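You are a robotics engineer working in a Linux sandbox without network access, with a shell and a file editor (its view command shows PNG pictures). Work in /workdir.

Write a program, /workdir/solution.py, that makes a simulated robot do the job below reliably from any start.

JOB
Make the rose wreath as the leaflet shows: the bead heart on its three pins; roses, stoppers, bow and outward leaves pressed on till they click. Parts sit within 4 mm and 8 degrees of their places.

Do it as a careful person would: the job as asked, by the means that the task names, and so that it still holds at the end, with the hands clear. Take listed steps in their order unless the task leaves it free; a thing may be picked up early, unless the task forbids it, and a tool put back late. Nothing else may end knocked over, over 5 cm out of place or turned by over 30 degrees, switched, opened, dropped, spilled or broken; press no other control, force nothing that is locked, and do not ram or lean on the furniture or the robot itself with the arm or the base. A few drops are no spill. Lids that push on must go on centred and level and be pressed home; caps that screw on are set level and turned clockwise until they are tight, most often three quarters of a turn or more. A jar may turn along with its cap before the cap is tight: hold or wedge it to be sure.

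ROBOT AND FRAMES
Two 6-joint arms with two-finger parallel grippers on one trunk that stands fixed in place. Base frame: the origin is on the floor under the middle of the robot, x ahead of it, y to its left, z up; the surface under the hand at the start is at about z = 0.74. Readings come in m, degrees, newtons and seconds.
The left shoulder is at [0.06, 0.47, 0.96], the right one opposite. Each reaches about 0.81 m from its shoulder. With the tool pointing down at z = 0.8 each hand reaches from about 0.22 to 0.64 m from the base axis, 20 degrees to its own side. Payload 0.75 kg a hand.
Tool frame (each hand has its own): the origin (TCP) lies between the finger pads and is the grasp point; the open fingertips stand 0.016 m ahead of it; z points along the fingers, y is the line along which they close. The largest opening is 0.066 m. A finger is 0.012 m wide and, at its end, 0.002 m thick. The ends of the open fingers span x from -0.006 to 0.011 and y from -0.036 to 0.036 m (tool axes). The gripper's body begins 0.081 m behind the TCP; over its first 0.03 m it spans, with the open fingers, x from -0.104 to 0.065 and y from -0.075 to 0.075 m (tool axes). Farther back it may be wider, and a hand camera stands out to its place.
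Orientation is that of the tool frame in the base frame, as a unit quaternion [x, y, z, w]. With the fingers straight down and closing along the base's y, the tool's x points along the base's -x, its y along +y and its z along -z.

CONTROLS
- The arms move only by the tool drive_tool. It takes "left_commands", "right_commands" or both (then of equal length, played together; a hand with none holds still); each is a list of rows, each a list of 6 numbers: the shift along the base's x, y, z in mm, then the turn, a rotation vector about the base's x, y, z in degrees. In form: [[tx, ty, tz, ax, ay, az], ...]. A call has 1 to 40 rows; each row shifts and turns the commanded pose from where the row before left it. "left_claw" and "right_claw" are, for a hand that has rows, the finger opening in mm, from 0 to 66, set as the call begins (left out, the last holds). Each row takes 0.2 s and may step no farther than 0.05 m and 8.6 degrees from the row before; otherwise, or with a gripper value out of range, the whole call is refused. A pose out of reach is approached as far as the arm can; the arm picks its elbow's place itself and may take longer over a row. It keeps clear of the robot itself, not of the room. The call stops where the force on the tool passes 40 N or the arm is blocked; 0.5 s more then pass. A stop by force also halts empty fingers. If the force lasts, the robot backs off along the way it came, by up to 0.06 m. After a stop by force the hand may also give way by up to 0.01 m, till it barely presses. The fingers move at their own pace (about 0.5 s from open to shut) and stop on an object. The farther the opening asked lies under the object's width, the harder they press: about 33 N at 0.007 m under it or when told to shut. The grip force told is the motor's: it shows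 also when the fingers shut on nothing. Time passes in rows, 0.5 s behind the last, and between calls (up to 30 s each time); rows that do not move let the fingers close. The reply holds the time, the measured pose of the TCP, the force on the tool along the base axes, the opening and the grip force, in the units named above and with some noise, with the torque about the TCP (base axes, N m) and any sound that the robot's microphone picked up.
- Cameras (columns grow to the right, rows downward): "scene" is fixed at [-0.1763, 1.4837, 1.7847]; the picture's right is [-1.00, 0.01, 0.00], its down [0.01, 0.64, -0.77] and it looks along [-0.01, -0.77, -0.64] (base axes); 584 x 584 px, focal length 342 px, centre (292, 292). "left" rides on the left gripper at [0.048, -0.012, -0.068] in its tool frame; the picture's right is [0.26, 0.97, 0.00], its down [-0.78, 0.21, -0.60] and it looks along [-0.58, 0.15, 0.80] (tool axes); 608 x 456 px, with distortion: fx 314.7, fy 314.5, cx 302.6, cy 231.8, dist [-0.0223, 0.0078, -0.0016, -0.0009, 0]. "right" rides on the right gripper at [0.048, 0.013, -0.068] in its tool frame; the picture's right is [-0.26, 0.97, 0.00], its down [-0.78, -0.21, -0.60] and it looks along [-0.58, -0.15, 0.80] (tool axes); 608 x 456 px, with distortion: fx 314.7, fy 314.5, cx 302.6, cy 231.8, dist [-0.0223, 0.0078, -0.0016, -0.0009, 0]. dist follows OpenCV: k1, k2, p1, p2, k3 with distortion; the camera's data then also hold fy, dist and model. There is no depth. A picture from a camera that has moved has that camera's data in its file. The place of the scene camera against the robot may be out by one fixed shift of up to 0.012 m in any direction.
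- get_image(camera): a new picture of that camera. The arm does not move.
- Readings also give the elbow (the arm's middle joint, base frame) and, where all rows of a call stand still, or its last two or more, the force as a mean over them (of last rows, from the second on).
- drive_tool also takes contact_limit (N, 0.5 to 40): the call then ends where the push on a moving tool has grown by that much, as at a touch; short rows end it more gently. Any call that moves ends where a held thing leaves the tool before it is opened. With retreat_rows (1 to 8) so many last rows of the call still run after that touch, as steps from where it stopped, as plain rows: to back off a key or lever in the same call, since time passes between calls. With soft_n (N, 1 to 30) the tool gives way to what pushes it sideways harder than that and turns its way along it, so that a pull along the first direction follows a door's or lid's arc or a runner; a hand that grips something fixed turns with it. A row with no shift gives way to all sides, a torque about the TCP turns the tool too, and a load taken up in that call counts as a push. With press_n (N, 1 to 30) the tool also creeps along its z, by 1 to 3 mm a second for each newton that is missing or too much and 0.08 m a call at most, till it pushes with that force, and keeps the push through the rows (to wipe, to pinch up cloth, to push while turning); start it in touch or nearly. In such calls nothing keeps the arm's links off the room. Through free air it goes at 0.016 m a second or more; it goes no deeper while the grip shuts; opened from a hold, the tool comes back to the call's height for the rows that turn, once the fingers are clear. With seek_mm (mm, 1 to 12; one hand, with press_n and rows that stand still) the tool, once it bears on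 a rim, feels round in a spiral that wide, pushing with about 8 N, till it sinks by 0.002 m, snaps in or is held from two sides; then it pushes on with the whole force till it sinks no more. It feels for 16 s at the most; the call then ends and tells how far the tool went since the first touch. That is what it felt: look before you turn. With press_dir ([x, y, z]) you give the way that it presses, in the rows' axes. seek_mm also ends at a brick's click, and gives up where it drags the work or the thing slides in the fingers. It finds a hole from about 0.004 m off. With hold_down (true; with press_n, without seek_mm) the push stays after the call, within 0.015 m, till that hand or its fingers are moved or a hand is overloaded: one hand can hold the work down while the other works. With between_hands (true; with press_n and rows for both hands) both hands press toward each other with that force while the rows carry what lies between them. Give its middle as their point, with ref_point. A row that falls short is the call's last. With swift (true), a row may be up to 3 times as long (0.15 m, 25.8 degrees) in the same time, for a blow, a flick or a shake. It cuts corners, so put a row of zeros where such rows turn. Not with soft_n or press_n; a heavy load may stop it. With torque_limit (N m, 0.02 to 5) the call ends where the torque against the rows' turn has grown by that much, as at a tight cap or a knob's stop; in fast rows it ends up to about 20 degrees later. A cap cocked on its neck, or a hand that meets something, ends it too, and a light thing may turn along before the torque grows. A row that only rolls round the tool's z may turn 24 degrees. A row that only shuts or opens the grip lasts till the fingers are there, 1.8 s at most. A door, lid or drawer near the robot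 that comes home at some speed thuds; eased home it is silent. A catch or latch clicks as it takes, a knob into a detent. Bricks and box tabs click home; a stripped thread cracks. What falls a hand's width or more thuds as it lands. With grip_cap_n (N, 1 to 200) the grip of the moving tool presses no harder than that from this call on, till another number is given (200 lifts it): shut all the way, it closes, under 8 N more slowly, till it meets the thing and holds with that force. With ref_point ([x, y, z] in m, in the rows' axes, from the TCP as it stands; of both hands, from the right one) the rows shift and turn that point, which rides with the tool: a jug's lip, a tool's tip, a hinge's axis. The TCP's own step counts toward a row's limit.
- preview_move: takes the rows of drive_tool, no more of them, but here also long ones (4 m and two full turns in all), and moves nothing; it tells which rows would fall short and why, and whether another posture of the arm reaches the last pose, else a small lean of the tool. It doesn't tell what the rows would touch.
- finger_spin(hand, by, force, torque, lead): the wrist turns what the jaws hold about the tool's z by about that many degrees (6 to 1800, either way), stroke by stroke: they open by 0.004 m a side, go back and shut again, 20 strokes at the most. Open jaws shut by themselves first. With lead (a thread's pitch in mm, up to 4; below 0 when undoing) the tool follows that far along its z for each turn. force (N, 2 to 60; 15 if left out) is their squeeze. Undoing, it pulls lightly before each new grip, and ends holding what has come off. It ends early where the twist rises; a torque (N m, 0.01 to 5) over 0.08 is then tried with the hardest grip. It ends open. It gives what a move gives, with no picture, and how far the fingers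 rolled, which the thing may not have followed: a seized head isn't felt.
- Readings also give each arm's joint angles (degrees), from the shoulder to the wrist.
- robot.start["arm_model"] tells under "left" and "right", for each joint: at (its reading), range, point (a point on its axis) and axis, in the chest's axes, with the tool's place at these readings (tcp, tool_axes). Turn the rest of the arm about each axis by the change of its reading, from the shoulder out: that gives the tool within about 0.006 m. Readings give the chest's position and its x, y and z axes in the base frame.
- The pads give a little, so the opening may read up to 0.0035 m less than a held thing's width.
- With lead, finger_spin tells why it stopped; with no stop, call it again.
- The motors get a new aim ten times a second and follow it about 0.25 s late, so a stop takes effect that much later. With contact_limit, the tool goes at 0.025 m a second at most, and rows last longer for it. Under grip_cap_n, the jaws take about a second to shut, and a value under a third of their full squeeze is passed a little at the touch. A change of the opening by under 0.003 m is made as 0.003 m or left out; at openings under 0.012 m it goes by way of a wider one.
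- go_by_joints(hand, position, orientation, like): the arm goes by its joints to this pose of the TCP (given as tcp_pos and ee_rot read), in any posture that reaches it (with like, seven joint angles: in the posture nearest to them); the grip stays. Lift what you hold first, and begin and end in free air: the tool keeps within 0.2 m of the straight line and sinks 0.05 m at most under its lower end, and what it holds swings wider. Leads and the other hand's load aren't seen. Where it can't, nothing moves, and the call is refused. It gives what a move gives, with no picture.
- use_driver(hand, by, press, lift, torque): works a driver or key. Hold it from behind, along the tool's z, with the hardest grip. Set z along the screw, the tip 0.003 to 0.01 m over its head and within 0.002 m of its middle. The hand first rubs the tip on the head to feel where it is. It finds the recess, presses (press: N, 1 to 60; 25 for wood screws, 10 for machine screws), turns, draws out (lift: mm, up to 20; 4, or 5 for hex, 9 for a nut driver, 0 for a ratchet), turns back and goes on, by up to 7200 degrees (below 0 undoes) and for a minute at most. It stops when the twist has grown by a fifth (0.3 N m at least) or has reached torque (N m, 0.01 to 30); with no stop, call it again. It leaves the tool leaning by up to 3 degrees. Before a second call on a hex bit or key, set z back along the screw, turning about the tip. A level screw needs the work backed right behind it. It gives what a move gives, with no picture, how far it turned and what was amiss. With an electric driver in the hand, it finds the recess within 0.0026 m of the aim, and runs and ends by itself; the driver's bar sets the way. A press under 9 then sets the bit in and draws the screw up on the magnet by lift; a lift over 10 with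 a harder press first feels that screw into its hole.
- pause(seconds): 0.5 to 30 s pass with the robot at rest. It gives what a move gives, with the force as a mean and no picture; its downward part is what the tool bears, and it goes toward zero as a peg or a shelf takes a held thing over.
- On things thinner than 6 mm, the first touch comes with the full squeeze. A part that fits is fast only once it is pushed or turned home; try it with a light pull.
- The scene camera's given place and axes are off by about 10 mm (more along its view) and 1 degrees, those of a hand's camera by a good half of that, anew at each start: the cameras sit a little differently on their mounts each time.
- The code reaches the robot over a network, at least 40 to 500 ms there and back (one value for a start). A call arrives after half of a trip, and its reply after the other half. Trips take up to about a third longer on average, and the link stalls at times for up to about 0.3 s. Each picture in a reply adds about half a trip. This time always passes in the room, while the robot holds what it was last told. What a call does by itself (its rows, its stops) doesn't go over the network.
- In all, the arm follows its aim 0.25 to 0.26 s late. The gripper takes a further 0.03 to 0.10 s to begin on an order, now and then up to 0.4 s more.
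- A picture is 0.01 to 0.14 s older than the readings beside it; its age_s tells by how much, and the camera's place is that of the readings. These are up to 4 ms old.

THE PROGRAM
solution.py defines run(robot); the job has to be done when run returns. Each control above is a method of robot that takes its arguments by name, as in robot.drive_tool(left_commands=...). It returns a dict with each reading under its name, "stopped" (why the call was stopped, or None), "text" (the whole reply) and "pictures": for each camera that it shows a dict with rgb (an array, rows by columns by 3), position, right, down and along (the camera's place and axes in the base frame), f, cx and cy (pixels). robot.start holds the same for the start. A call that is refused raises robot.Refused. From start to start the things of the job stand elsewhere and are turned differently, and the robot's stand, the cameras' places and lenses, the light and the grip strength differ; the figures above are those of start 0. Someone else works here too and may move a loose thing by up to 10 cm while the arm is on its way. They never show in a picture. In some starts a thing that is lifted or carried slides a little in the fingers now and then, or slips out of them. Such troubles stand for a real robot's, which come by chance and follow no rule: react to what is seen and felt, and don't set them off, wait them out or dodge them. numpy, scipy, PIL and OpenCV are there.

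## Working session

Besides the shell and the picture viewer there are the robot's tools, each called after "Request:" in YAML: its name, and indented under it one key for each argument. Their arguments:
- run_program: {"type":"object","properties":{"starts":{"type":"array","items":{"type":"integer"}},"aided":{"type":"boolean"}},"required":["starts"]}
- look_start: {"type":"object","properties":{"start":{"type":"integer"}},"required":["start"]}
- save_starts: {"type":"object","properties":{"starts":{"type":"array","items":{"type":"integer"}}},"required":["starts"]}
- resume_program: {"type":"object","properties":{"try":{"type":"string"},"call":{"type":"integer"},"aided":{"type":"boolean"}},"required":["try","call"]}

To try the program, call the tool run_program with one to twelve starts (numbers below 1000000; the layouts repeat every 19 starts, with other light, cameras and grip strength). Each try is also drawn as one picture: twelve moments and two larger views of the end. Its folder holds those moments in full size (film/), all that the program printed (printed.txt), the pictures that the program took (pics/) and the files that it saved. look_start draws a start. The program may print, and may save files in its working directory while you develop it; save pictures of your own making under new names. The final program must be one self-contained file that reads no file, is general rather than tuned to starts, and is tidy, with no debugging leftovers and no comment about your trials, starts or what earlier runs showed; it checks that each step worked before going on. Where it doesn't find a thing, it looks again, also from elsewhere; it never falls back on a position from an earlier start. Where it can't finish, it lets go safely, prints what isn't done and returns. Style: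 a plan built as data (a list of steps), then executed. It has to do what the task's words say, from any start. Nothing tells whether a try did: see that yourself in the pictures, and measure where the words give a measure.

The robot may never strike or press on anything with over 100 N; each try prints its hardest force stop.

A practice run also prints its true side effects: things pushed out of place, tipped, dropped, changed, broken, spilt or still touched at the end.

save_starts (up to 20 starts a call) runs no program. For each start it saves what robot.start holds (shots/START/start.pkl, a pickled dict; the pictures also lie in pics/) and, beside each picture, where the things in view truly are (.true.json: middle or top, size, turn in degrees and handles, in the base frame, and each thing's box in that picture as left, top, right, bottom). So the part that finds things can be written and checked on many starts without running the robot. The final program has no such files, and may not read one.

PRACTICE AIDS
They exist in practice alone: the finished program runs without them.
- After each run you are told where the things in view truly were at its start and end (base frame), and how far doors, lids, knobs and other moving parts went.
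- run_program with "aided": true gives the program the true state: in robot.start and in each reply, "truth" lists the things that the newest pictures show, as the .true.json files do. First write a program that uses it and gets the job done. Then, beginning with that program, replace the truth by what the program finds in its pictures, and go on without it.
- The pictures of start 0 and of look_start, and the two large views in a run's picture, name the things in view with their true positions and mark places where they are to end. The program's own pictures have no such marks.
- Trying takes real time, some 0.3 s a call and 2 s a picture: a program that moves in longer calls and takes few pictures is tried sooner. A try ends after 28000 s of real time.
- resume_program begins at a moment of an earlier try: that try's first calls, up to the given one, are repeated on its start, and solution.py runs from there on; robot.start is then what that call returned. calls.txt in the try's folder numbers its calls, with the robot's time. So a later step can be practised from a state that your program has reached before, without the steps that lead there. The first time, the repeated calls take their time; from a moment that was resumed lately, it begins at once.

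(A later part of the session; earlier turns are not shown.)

```bash
cd /workdir; cat solution.py | sed -n 1,700p
```

```text
import contextlib
import functools
import itertools
from collections import Counter, namedtuple

import cv2
import numpy as np
from scipy.ndimage import map_coordinates
from scipy.optimize import least_squares
from scipy.spatial import ConvexHull
from scipy.spatial.transform import Rotation

TABLE = 0.74
HANDS = ("left", "right")
inv = np.linalg.inv
norm = np.linalg.norm
rad = np.radians


class Trouble(Exception):
    """A step did not go as planned."""


FAULTS = (Trouble, ValueError, cv2.error)  # the last two come of a picture that shows nothing of what is fitted to it


# ---------------------------------------------------------------- poses

def rot_about(axis, angle):
    i, j = (axis + 1) % 3, (axis + 2) % 3
    m = np.zeros(np.shape(angle) + (3, 3))
    m[..., axis, axis] = 1
    m[..., i, i] = m[..., j, j] = np.cos(angle)
    m[..., j, i], m[..., i, j] = np.sin(angle), -np.sin(angle)
    return m


rot_x, rot_y, rot_z = (functools.partial(rot_about, axis) for axis in range(3))


def frame(rot=np.eye(3), pos=(0, 0, 0)):
    m = np.zeros(rot.shape[:-2] + (4, 4))
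    m[..., :3, :3], m[..., :3, 3], m[..., 3, 3] = rot, pos, 1
    return m


def twist(v):
    """The pose with shift v[:3] and rotation vector v[3:]."""
    return frame(cv2.Rodrigues(np.array(v[3:6], float))[0], v[:3])


def turn_between(a, b):
    """Rotation vector, in base axes, that turns pose a into pose b."""
    return Rotation.from_matrix(b[:3, :3] @ a[:3, :3].T).as_rotvec()


def distance(a, b):
    return norm(a[:3, 3] - b[:3, 3])


def level(x, y, z, yaw):
    return frame(rot_z(yaw), (x, y, z))


def shifted(m, d):
    return frame(m[:3, :3], m[:3, 3] + d)


def raised(m, dz):
    return shifted(m, (0, 0, dz))


def apply(m, points):
    return np.asarray(points) @ m[:3, :3].T + m[:3, 3]


def yaw_of(m):
    return np.arctan2(m[1, 0] - m[0, 1], m[0, 0] + m[1, 1])


def tool_pose(pos, heading, lean, roll=0.0):
    """Fingers down, the camera looking along heading, the fingertips swung that way by lean and sideways by roll."""
    return frame(rot_z(heading) @ rot_y(np.pi - lean) @ rot_x(roll), pos)


def box(xs, ys, zs):
    """The points of a grid, from millimetres."""
    return np.array(list(itertools.product(xs, ys, zs))) / 1000


def circle(radius, z=0.0, n=24):
    a = np.arange(n) * 2 * np.pi / n
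    return np.c_[radius * np.cos(a), radius * np.sin(a), np.full(n, z)]


# ---------------------------------------------------------------- arms

class Arm:
    """One arm: its kinematics, their calibration, and motion that allows for soft joints with friction.

    Joint vectors q are the motors' readings: pan, shoulder, elbow, roll, pitch, spin.
    Poses are true ones unless a name says otherwise."""

    UPPER, CRANK, FORE, HAND = np.hypot(0.3, 0.05955), np.arctan2(0.05955, 0.3), 0.3, 0.1997
    LOW, HIGH = rad([-170, -100, 22, -120, 7, -174]), rad([170, 70, 172, 120, 124, 174])
    PLAY = rad([0.21, 0.62, 0.42, 0.08, 0.04, 0.22])
    STIFFNESS = np.array([43, 265, 227, 10.4, 37, 10.4])

    def __init__(self, robot, side):
        self.robot, self.side, self.reply = robot, side, robot.start
        model = robot.start["arm_model"][side]
        self.shoulder = np.array(robot.start["chest position"]) + model["point"][1]
        told = frame(Rotation.from_matrix(np.transpose(model["tool_axes"])).as_matrix(), robot.start[side + "_tcp_pos"])
        self.told_mount = inv(told) @ camera_pose(robot.start["pictures"][side])
        self.mat_colour = mat_colour(robot.start["pictures"][side]["rgb"])
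        self.play, self.sent, self.sounds = np.zeros(6), self.joints, ""
        self.set_errors(np.zeros(18))

    def set_errors(self, errors):
        """Camera mount (6), joint zeros (6) and the place of the arm's foot (6)."""
        self.errors = errors
        self.mount = twist(np.r_[errors[:3], 0, 0, 0]) @ self.told_mount @ twist(np.r_[0, 0, 0, errors[3:6]])
        self.zeros = errors[6:12]
        self.foot = frame(pos=self.shoulder) @ twist(errors[12:]) @ frame(pos=-self.shoulder)

    def forward(self, q):
        """The pose that the motors tell at these joint angles."""
        upper = rot_z(q[..., 0]) @ rot_y(q[..., 1])
        fore = upper @ rot_y(q[..., 2])
        tool = fore @ rot_z(q[..., 3]) @ rot_y(q[..., 4]) @ rot_z(q[..., 5])
        reach = upper @ [np.sin(self.CRANK), 0, np.cos(self.CRANK)] * self.UPPER + fore[..., 2] * self.FORE
        return frame(tool, self.shoulder + reach + tool[..., 2] * self.HAND)

    def inverse(self, m, least_bend=0.0):
        """Joint angles for a told pose or an array of them. Poses too far off are drawn in toward the shoulder."""
        x, y, z = np.moveaxis(m[..., :3, 3] - m[..., :3, 2] * self.HAND - self.shoulder, -1, 0)
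        cosine = (x * x + y * y + z * z - self.UPPER ** 2 - self.FORE ** 2) / (2 * self.UPPER * self.FORE)
        bend = np.arccos(np.clip(cosine, -1, np.cos(least_bend)))
        pan = np.arctan2(y, x)
        slope = np.arctan2(np.hypot(x, y), z)
        slope = slope + np.arctan2(self.UPPER * np.sin(bend), self.FORE + self.UPPER * np.cos(bend))
        along = np.stack([np.cos(pan) * np.sin(slope), np.sin(pan) * np.sin(slope), np.cos(slope)], -1)
        across = np.stack([-np.sin(pan), np.cos(pan), 0 * pan], -1)
        r = np.stack([np.cross(across, along), across, along], -2) @ m[..., :3, :3]
        return np.stack([pan, slope - bend - self.CRANK, bend + self.CRANK, np.arctan2(r[..., 1, 2], r[..., 0, 2]),
                         np.arccos(np.clip(r[..., 2, 2], -1, 1)), np.arctan2(r[..., 2, 1], -r[..., 2, 0])], -1)

    def pose_at(self, q):
        return self.foot @ self.forward(q + self.zeros)

    def joints_for(self, m):
        return self.inverse(inv(self.foot) @ m, self.LOW[2] - self.CRANK - 0.001) - self.zeros

    def eased(self, m, bend=36):
        """The pose, drawn in as far as it takes to keep the elbow bent by so many degrees."""
        return self.foot @ self.forward(self.inverse(inv(self.foot) @ m, rad(bend)))

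    def margin(self, m):
        """How far the joints stay from their limits at this pose, in radians."""
        q = self.inverse(inv(self.foot) @ m) - self.zeros
        return np.minimum(q - self.LOW, self.HIGH - q).min(-1)

    def jacobian(self, q, point):
        """How a point that rides with the tool moves, and how the tool turns, with each joint."""
        here = self.pose_at(q)
        steps = [self.pose_at(q + d) for d in np.eye(6) * 1e-5]
        return np.array([np.r_[apply(m, point) - apply(here, point), turn_between(here, m)] for m in steps]).T / 1e-5

    def bearing(self, pos):
        return np.arctan2(pos[1] - self.shoulder[1], pos[0] - self.shoulder[0])

    def read(self, name):
        return self.reply[f"{self.side}_{name}"]

    @property
    def joints(self):
        return self.inverse(frame(Rotation.from_quat(self.read("ee_rot")).as_matrix(), self.read("tcp_pos")))

    @property
    def pose(self):
        return self.pose_at(self.joints)

    def settle(self):
        """Wait till the readings stand still: a picture taken any sooner does not match them."""
        for _ in range(5):
            before = self.read("tcp_pos")
            self.send([], rest=1)
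            if norm(np.subtract(self.read("tcp_pos"), before)) < 0.0004:
                break

    def look(self):
        self.settle()
        return View(self, self.robot.get_image(camera=self.side)["pictures"][self.side])

    def send(self, commands, rest=2, claw=None):
        """Command these joint angles row by row. Returns why the call was stopped, if it was."""
        rows, last = [], self.sent
        for q in commands:
            a, b = self.forward(last), self.forward(q)
            n = max(distance(a, b) / 0.045, norm(turn_between(a, b)) / rad(8), abs(q - last).max() / rad(12))
            poses = self.forward(np.linspace(last, q, int(n) + 2))
            for a, b in zip(poses, poses[1:]):
                rows.append(np.r_[(b - a)[:3, 3] * 1000, np.degrees(turn_between(a, b))].tolist())
            last = q
        rows += [[0.0] * 6] * rest
        self.sent = last
        options = {} if claw is None else {self.side + "_claw": float(min(claw, 0.066) * 1000)}
        for first in range(0, len(rows), 40):
            try:
                self.reply = self.robot.drive_tool(**{self.side + "_commands": rows[first:first + 40]}, **options)
            except self.robot.Refused as refusal:
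                self.sent = self.joints
                raise Trouble(f"a move was refused: {refusal}") from refusal
            self.sounds += str(self.reply.get("heard") or "")
            if self.reply["stopped"]:
                self.sent, self.play = self.joints, np.zeros(6)
                break
        return self.reply["stopped"]

    def follow(self, path, trust=1.0, **options):
        """Go through these joint angles, each joint led by its friction's play.

        Trust is how far the joints' readings tell where the last command lies: not at all while the tool presses."""
        at, commands = self.joints, []
        self.sent = self.sent + trust * (at + self.play - self.sent)
        for q in path:
            moves = abs(q - at) > rad(0.04)
            self.play, at = np.where(moves, np.sign(q - at) * self.PLAY, self.play), np.where(moves, q, at)
            commands.append(at + self.play)
        return self.send(commands, **options)

    def line(self, start, end, step):
        """Joint angles along a straight line between two poses."""
        q0, q1 = self.joints_for(start), self.joints_for(end)
        n = int(max(distance(start, end) / step, abs(q1 - q0).max() / rad(7))) + 1
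        poses = self.pose_at(np.linspace(q0, q1, n + 1))
        poses[:, :3, 3] = np.linspace(start[:3, 3], end[:3, 3], n + 1)
        return list(self.joints_for(poses[1:]))

    def glide(self, pose, step=0.02, **options):
        return self.follow(self.line(self.pose, pose, step), **options)

    def steer(self, pose, point):
        """Joint angles that bring a point of the tool to where it is in this pose, with elbow and roll left alone."""
        q, used = self.joints, [0, 1, 4, 5]
        for _ in range(2):
            here = self.pose_at(q)
            miss = np.r_[apply(pose, point) - apply(here, point), turn_between(here, pose)[2]]
            q[used] += np.linalg.solve(self.jacobian(q, point)[np.ix_([0, 1, 2, 5], used)], miss)
        return q

    def nudge(self, pose, point, **options):
        q = self.steer(pose, point)
        rows = int(norm(apply(pose, point) - apply(self.pose, point)) / 0.005) + 1
        return self.follow(np.linspace(self.joints, q, rows + 1)[1:], **options)

    def relax(self):
        """Take the command back to where the joints stand."""
        self.send([self.joints], rest=1)
        self.play = np.zeros(6)

    def load(self, point, force):
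        """How far the commands have to lead the joints for this point of the tool to push down with a force."""
        return -force * self.jacobian(self.joints, point)[2] / self.STIFFNESS


# ---------------------------------------------------------------- pictures

# One finger in the tool's frame, y counted from its inner face.
FINGER = np.vstack([box((-3, 8), (0, 2.8), (16.8,)), box((-25, 22), (5, 27), (-50,)), box((-25, 22), (5, 27), (-60,))])


def camera_pose(picture):
    axes = np.transpose([picture["right"], picture["down"], picture["along"]])
    return frame(Rotation.from_matrix(axes).as_matrix(), picture["position"])


def tints(rgb):
    """How much warmer than grey a colour is, and how much greener, whatever its brightness."""
    r, g, b = np.moveaxis(np.log(rgb + 6.0), -1, 0)
    return r - b, g - (r + b) / 2


def mat_colour(rgb):
    """The colour of the work mat: the bluest of the well-lit surfaces."""
    colours = blur(rgb.astype(np.float32), 2)[::4, ::4].reshape(-1, 3)
    warm, green = tints(colours)
    own = colours.mean(1) > 0.45 * np.percentile(colours.mean(1), 95)
    own &= warm < np.percentile(warm[own], 3) + 0.16
    own &= green < np.percentile(green[own], 10) + 0.05
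    return np.median(colours[own], 0)


class View:
    """A picture of a hand camera, with the arm's joints as it was taken. The mat is grey (120) in it."""

    def __init__(self, arm, picture):
        self.arm, self.raw = arm, picture["rgb"]
        told = camera_pose(picture) @ inv(arm.told_mount)  # the camera's axes are told more exactly than the tool's
        self.joints = arm.inverse(frame(told[:3, :3], arm.read("tcp_pos")))
        self.opening = arm.read("grip_width")
        self.focal = np.array([picture["f"], picture["fy"]])
        self.centre = np.array([picture["cx"], picture["cy"]]) - 0.5
        self.dist = np.array(picture["dist"][:4])
        self.refresh()
        fingers = [(FINGER + (0, self.opening / 2, 0)) * (1, side, 1) for side in (1, -1)]
        self.fingers = cv2.dilate(self.cover(fingers, self.tool), disc(9))
        self.hidden = self.fingers

    def hide(self, mask):
        self.hidden = self.hidden | mask

    def refresh(self):
        self.tool = self.arm.pose_at(self.joints)
        self.camera = self.tool @ self.arm.mount

    @property
    def rgb(self):
        return self.raw * (120 / self.arm.mat_colour).astype(np.float32)

    def project(self, points, camera=None):
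        camera = self.camera if camera is None else camera
        p = (np.asarray(points) - camera[:3, 3]) @ camera[:3, :3]
        x, y = (np.clip(p[..., i] / np.maximum(p[..., 2], 1e-3), -9, 9) for i in (0, 1))
        k1, k2, p1, p2 = self.dist
        r2 = np.minimum(x * x + y * y, 4)
        k = 1 + k1 * r2 + k2 * r2 * r2
        bent = [x * k + 2 * p1 * x * y + p2 * (r2 + 2 * x * x), y * k + p1 * (r2 + 2 * y * y) + 2 * p2 * x * y]
        return np.stack(bent, -1) * self.focal + self.centre

    def rays(self, pixels):
        flat = (np.reshape(pixels, (-1, 1, 2)) - self.centre) / self.focal
        flat = cv2.undistortPoints(flat, np.eye(3), self.dist).reshape(-1, 2)
        return np.c_[flat, np.ones(len(flat))] @ self.camera[:3, :3].T

    def on_plane(self, pixels, z):
        d = self.rays(pixels)
        return self.camera[:3, 3] + d * ((z - self.camera[2, 3]) / np.minimum(d[:, 2], -1e-3))[:, None]

    def inside(self, pixels, border=3):
        size = np.array(self.raw.shape[1::-1])
        return ((pixels > border) & (pixels < size - 1 - border)).all(-1)

    def cover(self, pieces, pose):
        """Mask of the pixels that these convex pieces cover."""
        mask = np.zeros(self.raw.shape[:2], np.uint8)
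        for piece in pieces:
            corners = hull(self.project(apply(pose, piece)))
            cv2.fillConvexPoly(mask, np.round(corners * 16).astype(np.int32), 1, shift=4)
        return mask

    def tinted(self, warm, green):
        """Mask of the pixels whose tints lie in these ranges."""
        smooth = blur(self.rgb, 0.9)
        w, g = tints(smooth)
        return np.float32((warm[0] < w) & (w < warm[1]) & (green[0] < g) & (g < green[1]) & (smooth.max(2) > 38))
< truncated lines 357-422 >
...und_g and g > 0.76 * r and b < 0.9 * g
        if green and area > 0.8 * cv2.contourArea(hull(np.argwhere(own))):
            spots.append((*middles[i], area))
    return np.reshape(spots, (-1, 3))


def guess_form(view):
    """The form's pose by the pattern of its pegs, and how many of them agree."""
    spots = green_spots(view)
    found = view.on_plane(spots[:, :2], TABLE + PEG_MIDDLES[0, 2]) @ [1, 1j, 0] if len(spots) else []
    pegs = PEG_MIDDLES @ [1, 1j, 0]
    best, pose = 0, None
    first, second = np.array(list(itertools.permutations(range(PAD_PEGS), 2))).T
    for a, b in itertools.combinations(found, 2):
        if not 0.04 < abs(b - a) < 0.13:
            continue
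        turns = (b - a) / (pegs[second] - pegs[first])
        for turn, i in zip(turns, first):
            if abs(abs(turn) - 1) < 0.12:
                placed = a + (pegs - pegs[i]) * turn
                score = np.exp(-(abs(placed[:, None] - found).min(1) / 0.007) ** 2).sum()
                if score > best:
                    origin = a - pegs[i] * turn
                    best, pose = score, level(origin.real, origin.imag, TABLE, np.angle(turn))
    return pose, best


def match_pegs(view, form, slack):
    """Note in the view which pegs it shows and where their middles are. Slack is in pixels. Returns their number."""
    blobs = green_spots(view)
    if len(blobs) < 3:
        return 0
    points, spots = apply(form, PEG_MIDDLES), blobs[:, :2]
    pixels = view.project(points)
    shifts = (spots[:, None] - pixels).reshape(-1, 2)
    shifts = np.vstack([shifts[norm(shifts, axis=1) < slack], [0, 0]])
    gaps = norm(pixels[None, :, None] + shifts[:, None, None] - spots, axis=3).min(2)
    pixels = pixels + shifts[np.exp(-(gaps / min(9, slack)) ** 2).sum(1).argmax()]
    camera = view.camera
    for limit in (12, 7, 3):
        gaps = norm(pixels[:, None] - spots, axis=2)
        seen = np.flatnonzero(gaps.min(1) < min(limit, slack))
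        own = gaps.argmin(1)[seen]
        if len(seen) < 3:
            return 0
        fit = least_squares(lambda v: np.r_[(view.project(points[seen], view.camera @ twist(v)) - spots[own]).ravel(),
                                            v / np.repeat([0.01, 0.05], 3)], np.zeros(6), loss="soft_l1")
        camera = view.camera @ twist(fit.x)
        pixels = view.project(points, camera)
    whole, middles = [], []
    for peg, spot in zip(seen, blobs[own]):
        m = cv2.moments(hull(view.project(apply(form, PEG_SHAPES[peg]), camera)))
        if 0.7 < spot[2] / m["m00"] < 1.45:
            whole.append(peg)
            middles.append(spot[:2] + pixels[peg] - np.array([m["m10"], m["m01"]]) / m["m00"])
    view.pegs, view.peg_pixels = np.array(whole, int), np.reshape(middles, (-1, 2))
    return len(whole)


def peg_gaps(view, form):
    """How far the pegs of a view are, in pixels, from where this pose of the form puts them."""
    return view.project(apply(form, PEG_MIDDLES[view.pegs])) - view.peg_pixels


def adjust(arms, views, form):
    """Fit both arms' errors and the form's pose to the pegs seen in the views. Returns that pose."""
    def unpack(x):
        for i, arm in enumerate(arms):
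            arm.set_errors(x[3 + 18 * i:21 + 18 * i] * ERROR_SPREAD)
        for view in views:
            view.refresh()
        return form @ level(x[0] * 0.02, x[1] * 0.02, 0, x[2] * 0.1)

    def misfit(x):
        pose = unpack(x)
        gaps = [peg_gaps(view, pose) / np.where(view.pegs < PAD_PEGS, 0.7, 1.5)[:, None] for view in views]
        return np.r_[np.concatenate(gaps).ravel(), x[:3] * 0.1, x[3:]]

    start = np.concatenate([np.zeros(3)] + [arm.errors / ERROR_SPREAD for arm in arms])
    return unpack(least_squares(misfit, start, loss="soft_l1", f_scale=1.5, ftol=1e-4).x)


# ---------------------------------------------------------------- shapes
# A shape is a list of convex pieces, each given by its corners. A part's frame lies at the mouth of its socket.

def corners(text):
    """Lists of points from millimetres: points are parted by commas, lists by semicolons."""
    return [np.array([point.split() for point in piece.split(",")], float) / 1000 for piece in text.split(";")]


def lathe(*rings):
    return np.vstack([circle(radius / 1000, z / 1000, 16) for radius, z in rings])


def both_sides(*pieces):
    return [piece * (1, side, 1) for piece in pieces for side in (1, -1)]


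def squashed(pieces, across, ratio):
    """The shape as the fingers flatten it along a direction."""
    return [piece + np.outer(piece @ across, across) * (ratio - 1) for piece in pieces]


PETALS = corners("""
    18.8 19.1 21.8, 11.8 23.9 22.4, 6.7 28.7 21.6, 2.9 29.7 22.7, -1.4 28 25, -6.1 22.8 25.5;
    17 -20.1 26.2, 23 -16.2 23.1, 25.8 -14 24, 27.7 -11 25.7, 27.8 -7.1 26.8, 24.8 -1.3 25.9;
    -2.9 -20.7 29.3, 5.7 -20.2 35.6, 10.2 -23.6 27.3, 13.9 -23 27.6, 19.2 -18.7 25.6, 19 -14 27.8;
    -23 -1.1 27.1, -21 -7.3 29.1, -18.5 -12.3 28.9, -21.3 -15.2 20.2, -18.6 -18.4 21.7, -11 -19.7 21.1;
    -5.5 24.8 30.1, -12.4 25.5 25.6, -16.4 23.7 24.5, -16.3 15.7 33.4, -20.9 13.5 26.9, -23.9 6.9 28.5;
    -20 14.8 26, -23 9.9 27.7, -24.1 5 30.7, -24.5 0.4 22.5, -22.1 -5.5 27.1, -20.5 -11.9 26.8;
    20.4 -9.4 33.6, 21.3 -8.3 33.6, 26.9 -1.1 29.7, 27.1 2.1 28.4, 25.6 5 29.4, 21.8 10.6 27.2;
    20.2 6 29.6, 22.2 9.6 27.9, 18.2 20.2 21.6, 17.1 17.5 27.3, 9 19.5 34.8, 6.5 21.5 30.6;
    -18.6 -14.7 27.4, -14.7 -21.4 29.5, -12.2 -23.4 30.9, -8.6 -23.9 31.8, -3.4 -22.7 32.4, 2 -20.3 32.3;
    -11.3 16.7 36.2, -17 18.8 29.1, -23 10.3 26.7, -24.7 3.6 30.4, -18.8 -1 33.2, -17.7 -7.4 31.9;
    -1.4 -17.8 36.4, 4.3 -22 31.4, 10.2 -22.4 31.5, 14.7 -16.4 36.8, 17.3 -12.1 36.2, 17.6 -5.9 36.6;
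    11.9 17.5 36.8, 6.6 20.4 32.5, -0.6 21.4 32.5, -9.5 25.5 28.1, -12.1 19.7 32.2, -12.4 13.1 34.8""")
BLOOM = [lathe((15.2, 13.1), (19.9, 22)), lathe((10, 30), (15.4, 38.5), (8.5, 42))]
ROSE = [np.vstack([petal, petal.mean(0) * (0.2, 0.2, 0) + (0, 0, 0.0142)]) for petal in PETALS] + BLOOM
CALYX, CALYX_TINTS = [lathe((10.5, 0), (14.5, 9))], ((0.1, 9), (0.19, 9))
STOPPER = [lathe((7, 0), (8.7, 2.9), (8.7, 14.5), (6.6, 18.7))]
SPRIG = [lathe((8, 0), (8, 16.4), (5.1, 19))] + corners("""
    4.8 2.6 4.5, 8.3 13.6 6.4, 13.7 20.8 9.5, 22.1 25 8, 31 25.3 6, 41.6 22.8 5.6, 47.6 19.2 3, 45.1 13.6 5.6,
    37.9 6.2 8.9, 29.6 1.1 11.5, 21.5 -2.5 6.3, 13.3 -2.8 6;
    4.4 -2.8 4.4, 13.4 3.1 5.9, 21.7 3.9 6, 32.4 3.9 9, 40.2 -3.1 5.8, 45.8 -12.1 5.3, 47.6 -19.3 2.9, 41.3 -21.7 5.8,
    29.3 -21.4 9.5, 21.2 -19.4 8.1, 14.5 -16.1 6.6, 9 -11.1 4.2""")
BOW = [lathe((8.8, 0), (8.8, 17.9), (5.9, 20.7))] + both_sides(*corners("""
    3 6.5 9.9, -2 5 8.5, 3 7 7, -2 7 7, 11 42 9, -15 42 10, 10.9 39 15.5, -15 40 15, 11.5 38 4, -15 38 6, 7.2 25 14,
    -9.5 24 15, 7 26 3.5, -7 27 3.5;
    -5 1 4, -3.1 5.7 3.7, -39.9 30.2 3.5, -35.3 18.8 5.8;
    -5.1 -1.4 5.3, -3 4 4, -36.8 19.4 4.7, -46.3 11.1 2.5"""))
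BEAD_LINE, = corners("""
    -103.6 0, -94.9 11.7, -84 22.2, -73.2 32.6, -62.4 42.9, -51.5 53.4, -40.6 63.8, -29.7 74.2, -18.8 84.7, -8 95,
    2.9 105.5, 14.2 115.5, 26.8 123.5, 40.9 128.5, 55.6 130.7, 70.6 129.6, 84.9 125.2, 98.1 118.1, 109.4 108.1,
    118.4 96.2, 124.8 82.7, 127.9 68, 127.9 53.1, 125 38.2, 118.7 24.5, 109.8 12.5, 102.4 0""")
BEAD_MIDDLES = np.array([(x, y, 0.009) for x, y in np.vstack([BEAD_LINE, BEAD_LINE[-2:0:-1] * (1, -1)])])
BEAD = lathe(*[(7.2 * np.cos(a), 7.2 * np.sin(a)) for a in rad([-72, -36, 0, 36, 72])])
BEADS = [BEAD + middle for middle in BEAD_MIDDLES]
FORM_LINE, = corners("""
    -141 0, -136.1 7.2, -88.9 51.9, -43.5 96, 5.5 142.9, 15 151.4, 34.1 162.2, 59.8 168.4, 89.7 166.1, 117.9 154,
    138.9 134.8, 152.1 112.9, 159.1 85.8, 157.3 56.8, 150.4 40.1, 138.3 11, 133.7 0""")
FORM = both_sides(np.array([(x, y, z) for z in (0.0062, 0.0206) for x, y in FORM_LINE]))

# How a thing looks: its shape, the ranges of its tints, the mix of red, green and blue in which it stands out,
# the height of its widest level, in how many turns it is looked for, and the tilts at which it can come to rest.
Look = namedtuple("Look", "pieces warm green mix plane turns tilts", defaults=[(0,)])
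ROSE_TILTS = (0, 62, 98, 136, 180)
LOOKS = {
    "red rose": Look(ROSE, (1.0, 9), (-9, -0.55), (1, -1, 0), 0.028, 1, ROSE_TILTS),
    "cream rose": Look(ROSE, (0.3, 0.95), (-0.03, 0.19), (1, 0, -1), 0.028, 1, ROSE_TILTS),
    "pink rose": Look(ROSE, (0.26, 1.05), (-0.3, -0.035), (1, -0.3, -0.7), 0.028, 1, ROSE_TILTS),
    "stopper": Look(STOPPER, (0.9, 9), (-9, -0.5), (1, -1, 0), 0.011, 1, (0, 90, 180)),
    "leaf sprig": Look(SPRIG, (0.38, 9), (0.2, 9), (-0.4, 1, -0.6), 0.008, 24),
    "bow": Look(BOW, (0.45, 0.9), (-0.52, -0.27), (1, -1, 0), 0.007, 36),
    "bead heart": Look(BEADS, (0.2, 0.6), (-0.06, 0.09), (1, 0, -0.6), 0.009, 120),
    "form": Look(FORM, (0.28, 9), (-9, 9), (1, 0, -1), 0.018, 72),
}


# ---------------------------------------------------------------- finding things

CELL = 0.002
Fit = namedtuple("Fit", "pose quality seen")
ON_BENCH = np.array([0.01, 0.01, 1e-5, 1e-4, 1e-4, 0.3])
ANY_WAY = np.array([0.01, 0.01, 0.003, 0.2, 0.2, 0.3])


class Area:
    """A rectangle of the bench, as a grid of cells: rows along x, columns along y."""

    def __init__(self, low, high):
        self.low = np.array(low[:2], float)
        self.points = np.stack(np.meshgrid(*[np.arange(a, b, CELL) for a, b in zip(self.low, high)], indexing="ij"), -1)

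    @classmethod
    def around(cls, pos, reach):
        return cls(pos[:2] - reach, pos[:2] + reach)

    def plan(self, views, images, height):
        """The images of the views laid on a level plane: their sum, and how many show each cell."""
        total, count = np.zeros((2, *self.points.shape[:2]), np.float32)
        for view, image in zip(views, images):
            eye = view.camera[:3, 3]
            reach = 1.6 * (eye[2] - TABLE - height)
            (i, k), (j, m) = self.cells([eye - reach, eye + reach])
            if i < k and j < m:
                points = self.points[i:k + 1, j:m + 1]
                pixels = view.project(np.dstack([points, np.full(points.shape[:2], TABLE + height)]))
                near = norm(points - eye[:2], axis=2) < reach
                seen = near & view.inside(pixels) & (sample(view.hidden, pixels) == 0)
                total[i:k + 1, j:m + 1] += sample(image, pixels) * seen
                count[i:k + 1, j:m + 1] += seen
        return total, count

    def cells(self, points):
        index = np.round((np.asarray(points)[..., :2] - self.low) / CELL).astype(int)
        return tuple(np.moveaxis(np.clip(index, 0, np.array(self.points.shape[:2]) - 1), -1, 0))


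def footprint(pieces, yaw):
    half = int(max(norm(piece[:, :2], axis=1).max() for piece in pieces) / CELL) + 8
    mask = np.zeros((2 * half + 1,) * 2, np.uint8)
    for piece in pieces:
        cells = hull((piece @ rot_z(yaw).T)[:, 1::-1] / CELL + half)
        cv2.fillConvexPoly(mask, np.round(cells * 16).astype(np.int32), 1, shift=4)
    return mask


@functools.cache
def stencils(kind):
    """For each turn of a thing, weights that add up its footprint and take off a band around it."""
    look, result = LOOKS[kind], []
    for yaw in np.arange(look.turns) * 2 * np.pi / look.turns:
        inner = footprint(look.pieces, yaw)
        band = cv2.dilate(inner, disc(13)) - cv2.dilate(inner, disc(3))
        result.append((yaw, (inner / inner.sum() - band / band.sum()).astype(np.float32)))
    return result


def best_matches(area, evidence, patterns, least):
    """Poses at which one of the patterns matches the evidence best, with their scores, the best first."""
    if evidence.max() <= 0:
        return []
    score, yaws = np.full(evidence.shape, -1.0, np.float32), np.zeros(evidence.shape)
    for yaw, pattern in patterns:
        match = cv2.filter2D(evidence.astype(np.float32), -1, pattern, borderType=cv2.BORDER_CONSTANT)
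        yaws[match > score] = yaw
        score = np.maximum(score, match)
    peaks = np.argwhere((score > least) & (score == cv2.dilate(score, disc(15))))
    found = [(score[i, j], level(*area.points[i, j], TABLE, yaws[i, j])) for i, j in peaks]
    return sorted(found, key=lambda match: -match[0])


def spot(views, kind, area, least):
    """Rough poses of upright things of this kind, by colour and footprint."""
    look = LOOKS[kind]
    total, count = area.plan(views, [view.coloured(look) - 0.5 for view in views], look.plane)
    return best_matches(area, total / np.maximum(count, 1), stencils(kind), least)


def resting(kind, rot):
    """The pose in which a part with this turn touches the plane z = 0, with its middle over the origin."""
    pieces = LOOKS[kind].pieces
    points = np.vstack(CALYX + BLOOM if pieces is ROSE else pieces) @ rot.T
    return frame(rot, -np.r_[points.mean(0)[:2], points[:, 2].min()])


def lying(views, kind, point):
    """How a round part rests near a point of the bench, upright or not, and how well its colours bear that out."""
    look, results = LOOKS[kind], []
    middle, shifts = point + (0, 0, look.plane), Area.around(np.zeros(2), 0.044).points @ np.eye(2, 3)
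    layers = [(view, view.project(middle + shifts) - view.project(middle), 2 * view.coloured(look) - 1,
               4 * view.tinted(*CALYX_TINTS) - 2) for view in views]
    for tilt in look.tilts:
        for yaw in rad(np.arange(0, 360, 8 if tilt % 180 else 360)):
            pose = level(*point, yaw) @ resting(kind, rot_x(rad(tilt)))
            score, area = np.zeros(shifts.shape[:2]), 1e-9
            for view, moves, coloured, green in layers:
                body, calyx = view.cover(look.pieces, pose), view.cover(CALYX if look.pieces is ROSE else [], pose)
                if apply(inv(pose), view.camera[:3, 3])[2] > 0:
                    calyx &= 1 - body
                scale = norm(view.camera[:3, 3] - middle) ** 2
                area += (body & (1 - view.hidden)).sum() * scale
                for mask, evidence in ((body & (1 - calyx), coloured), (calyx, green)):
                    x, y, w, h = cv2.boundingRect(mask)
                    if w:
                        stamp = np.float32(mask[y:y + h, x:x + w])
                        sums = cv2.filter2D(evidence * (1 - view.hidden), -1, stamp, anchor=(0, 0))
                        score += sample(sums, moves + (x, y)) * scale
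            results.append((score.max(), area, shifted(pose, shifts.reshape(-1, 3)[score.argmax()])))
    score, area, pose = max(results, key=lambda result: result[0])
    return pose, score / area


def lying_stopper(views, point):
    """How a stopper rests at a point: its outline tells the axis, and the dark mouth which end is which."""
    sights, results = [Sight(view, STOPPER, LOOKS["stopper"].mix) for view in views], []
    for tilt, yaw in [(0, 0), (180, 0)] + [(90, yaw) for yaw in range(0, 360, 30)]:
        pivot = level(*point[:2], TABLE, rad(yaw))
        pose, score, _ = fit(sights, pivot @ resting("stopper", rot_x(rad(tilt))), ON_BENCH, (8, 5, 3, 3), pivot)
```

```bash
cd /workdir; ls runs | tail -14; ls runs/041_start127; ls runs/041_start127/film
```

```text
040_start2050
040_start2069
041_start119
041_start120
041_start121
041_start122
041_start123
041_start124
041_start125
041_start126
041_start127
041_start128
041_start129
041_start131
calls.txt
film
film.png
pics
printed.txt
solution.py
00_0s.png
01_37s.png
02_86s.png
03_126s.png
04_185s.png
05_257s.png
06_406s.png
07_563s.png
08_699s.png
09_825s.png
10_1019s.png
11_1157s.png
```

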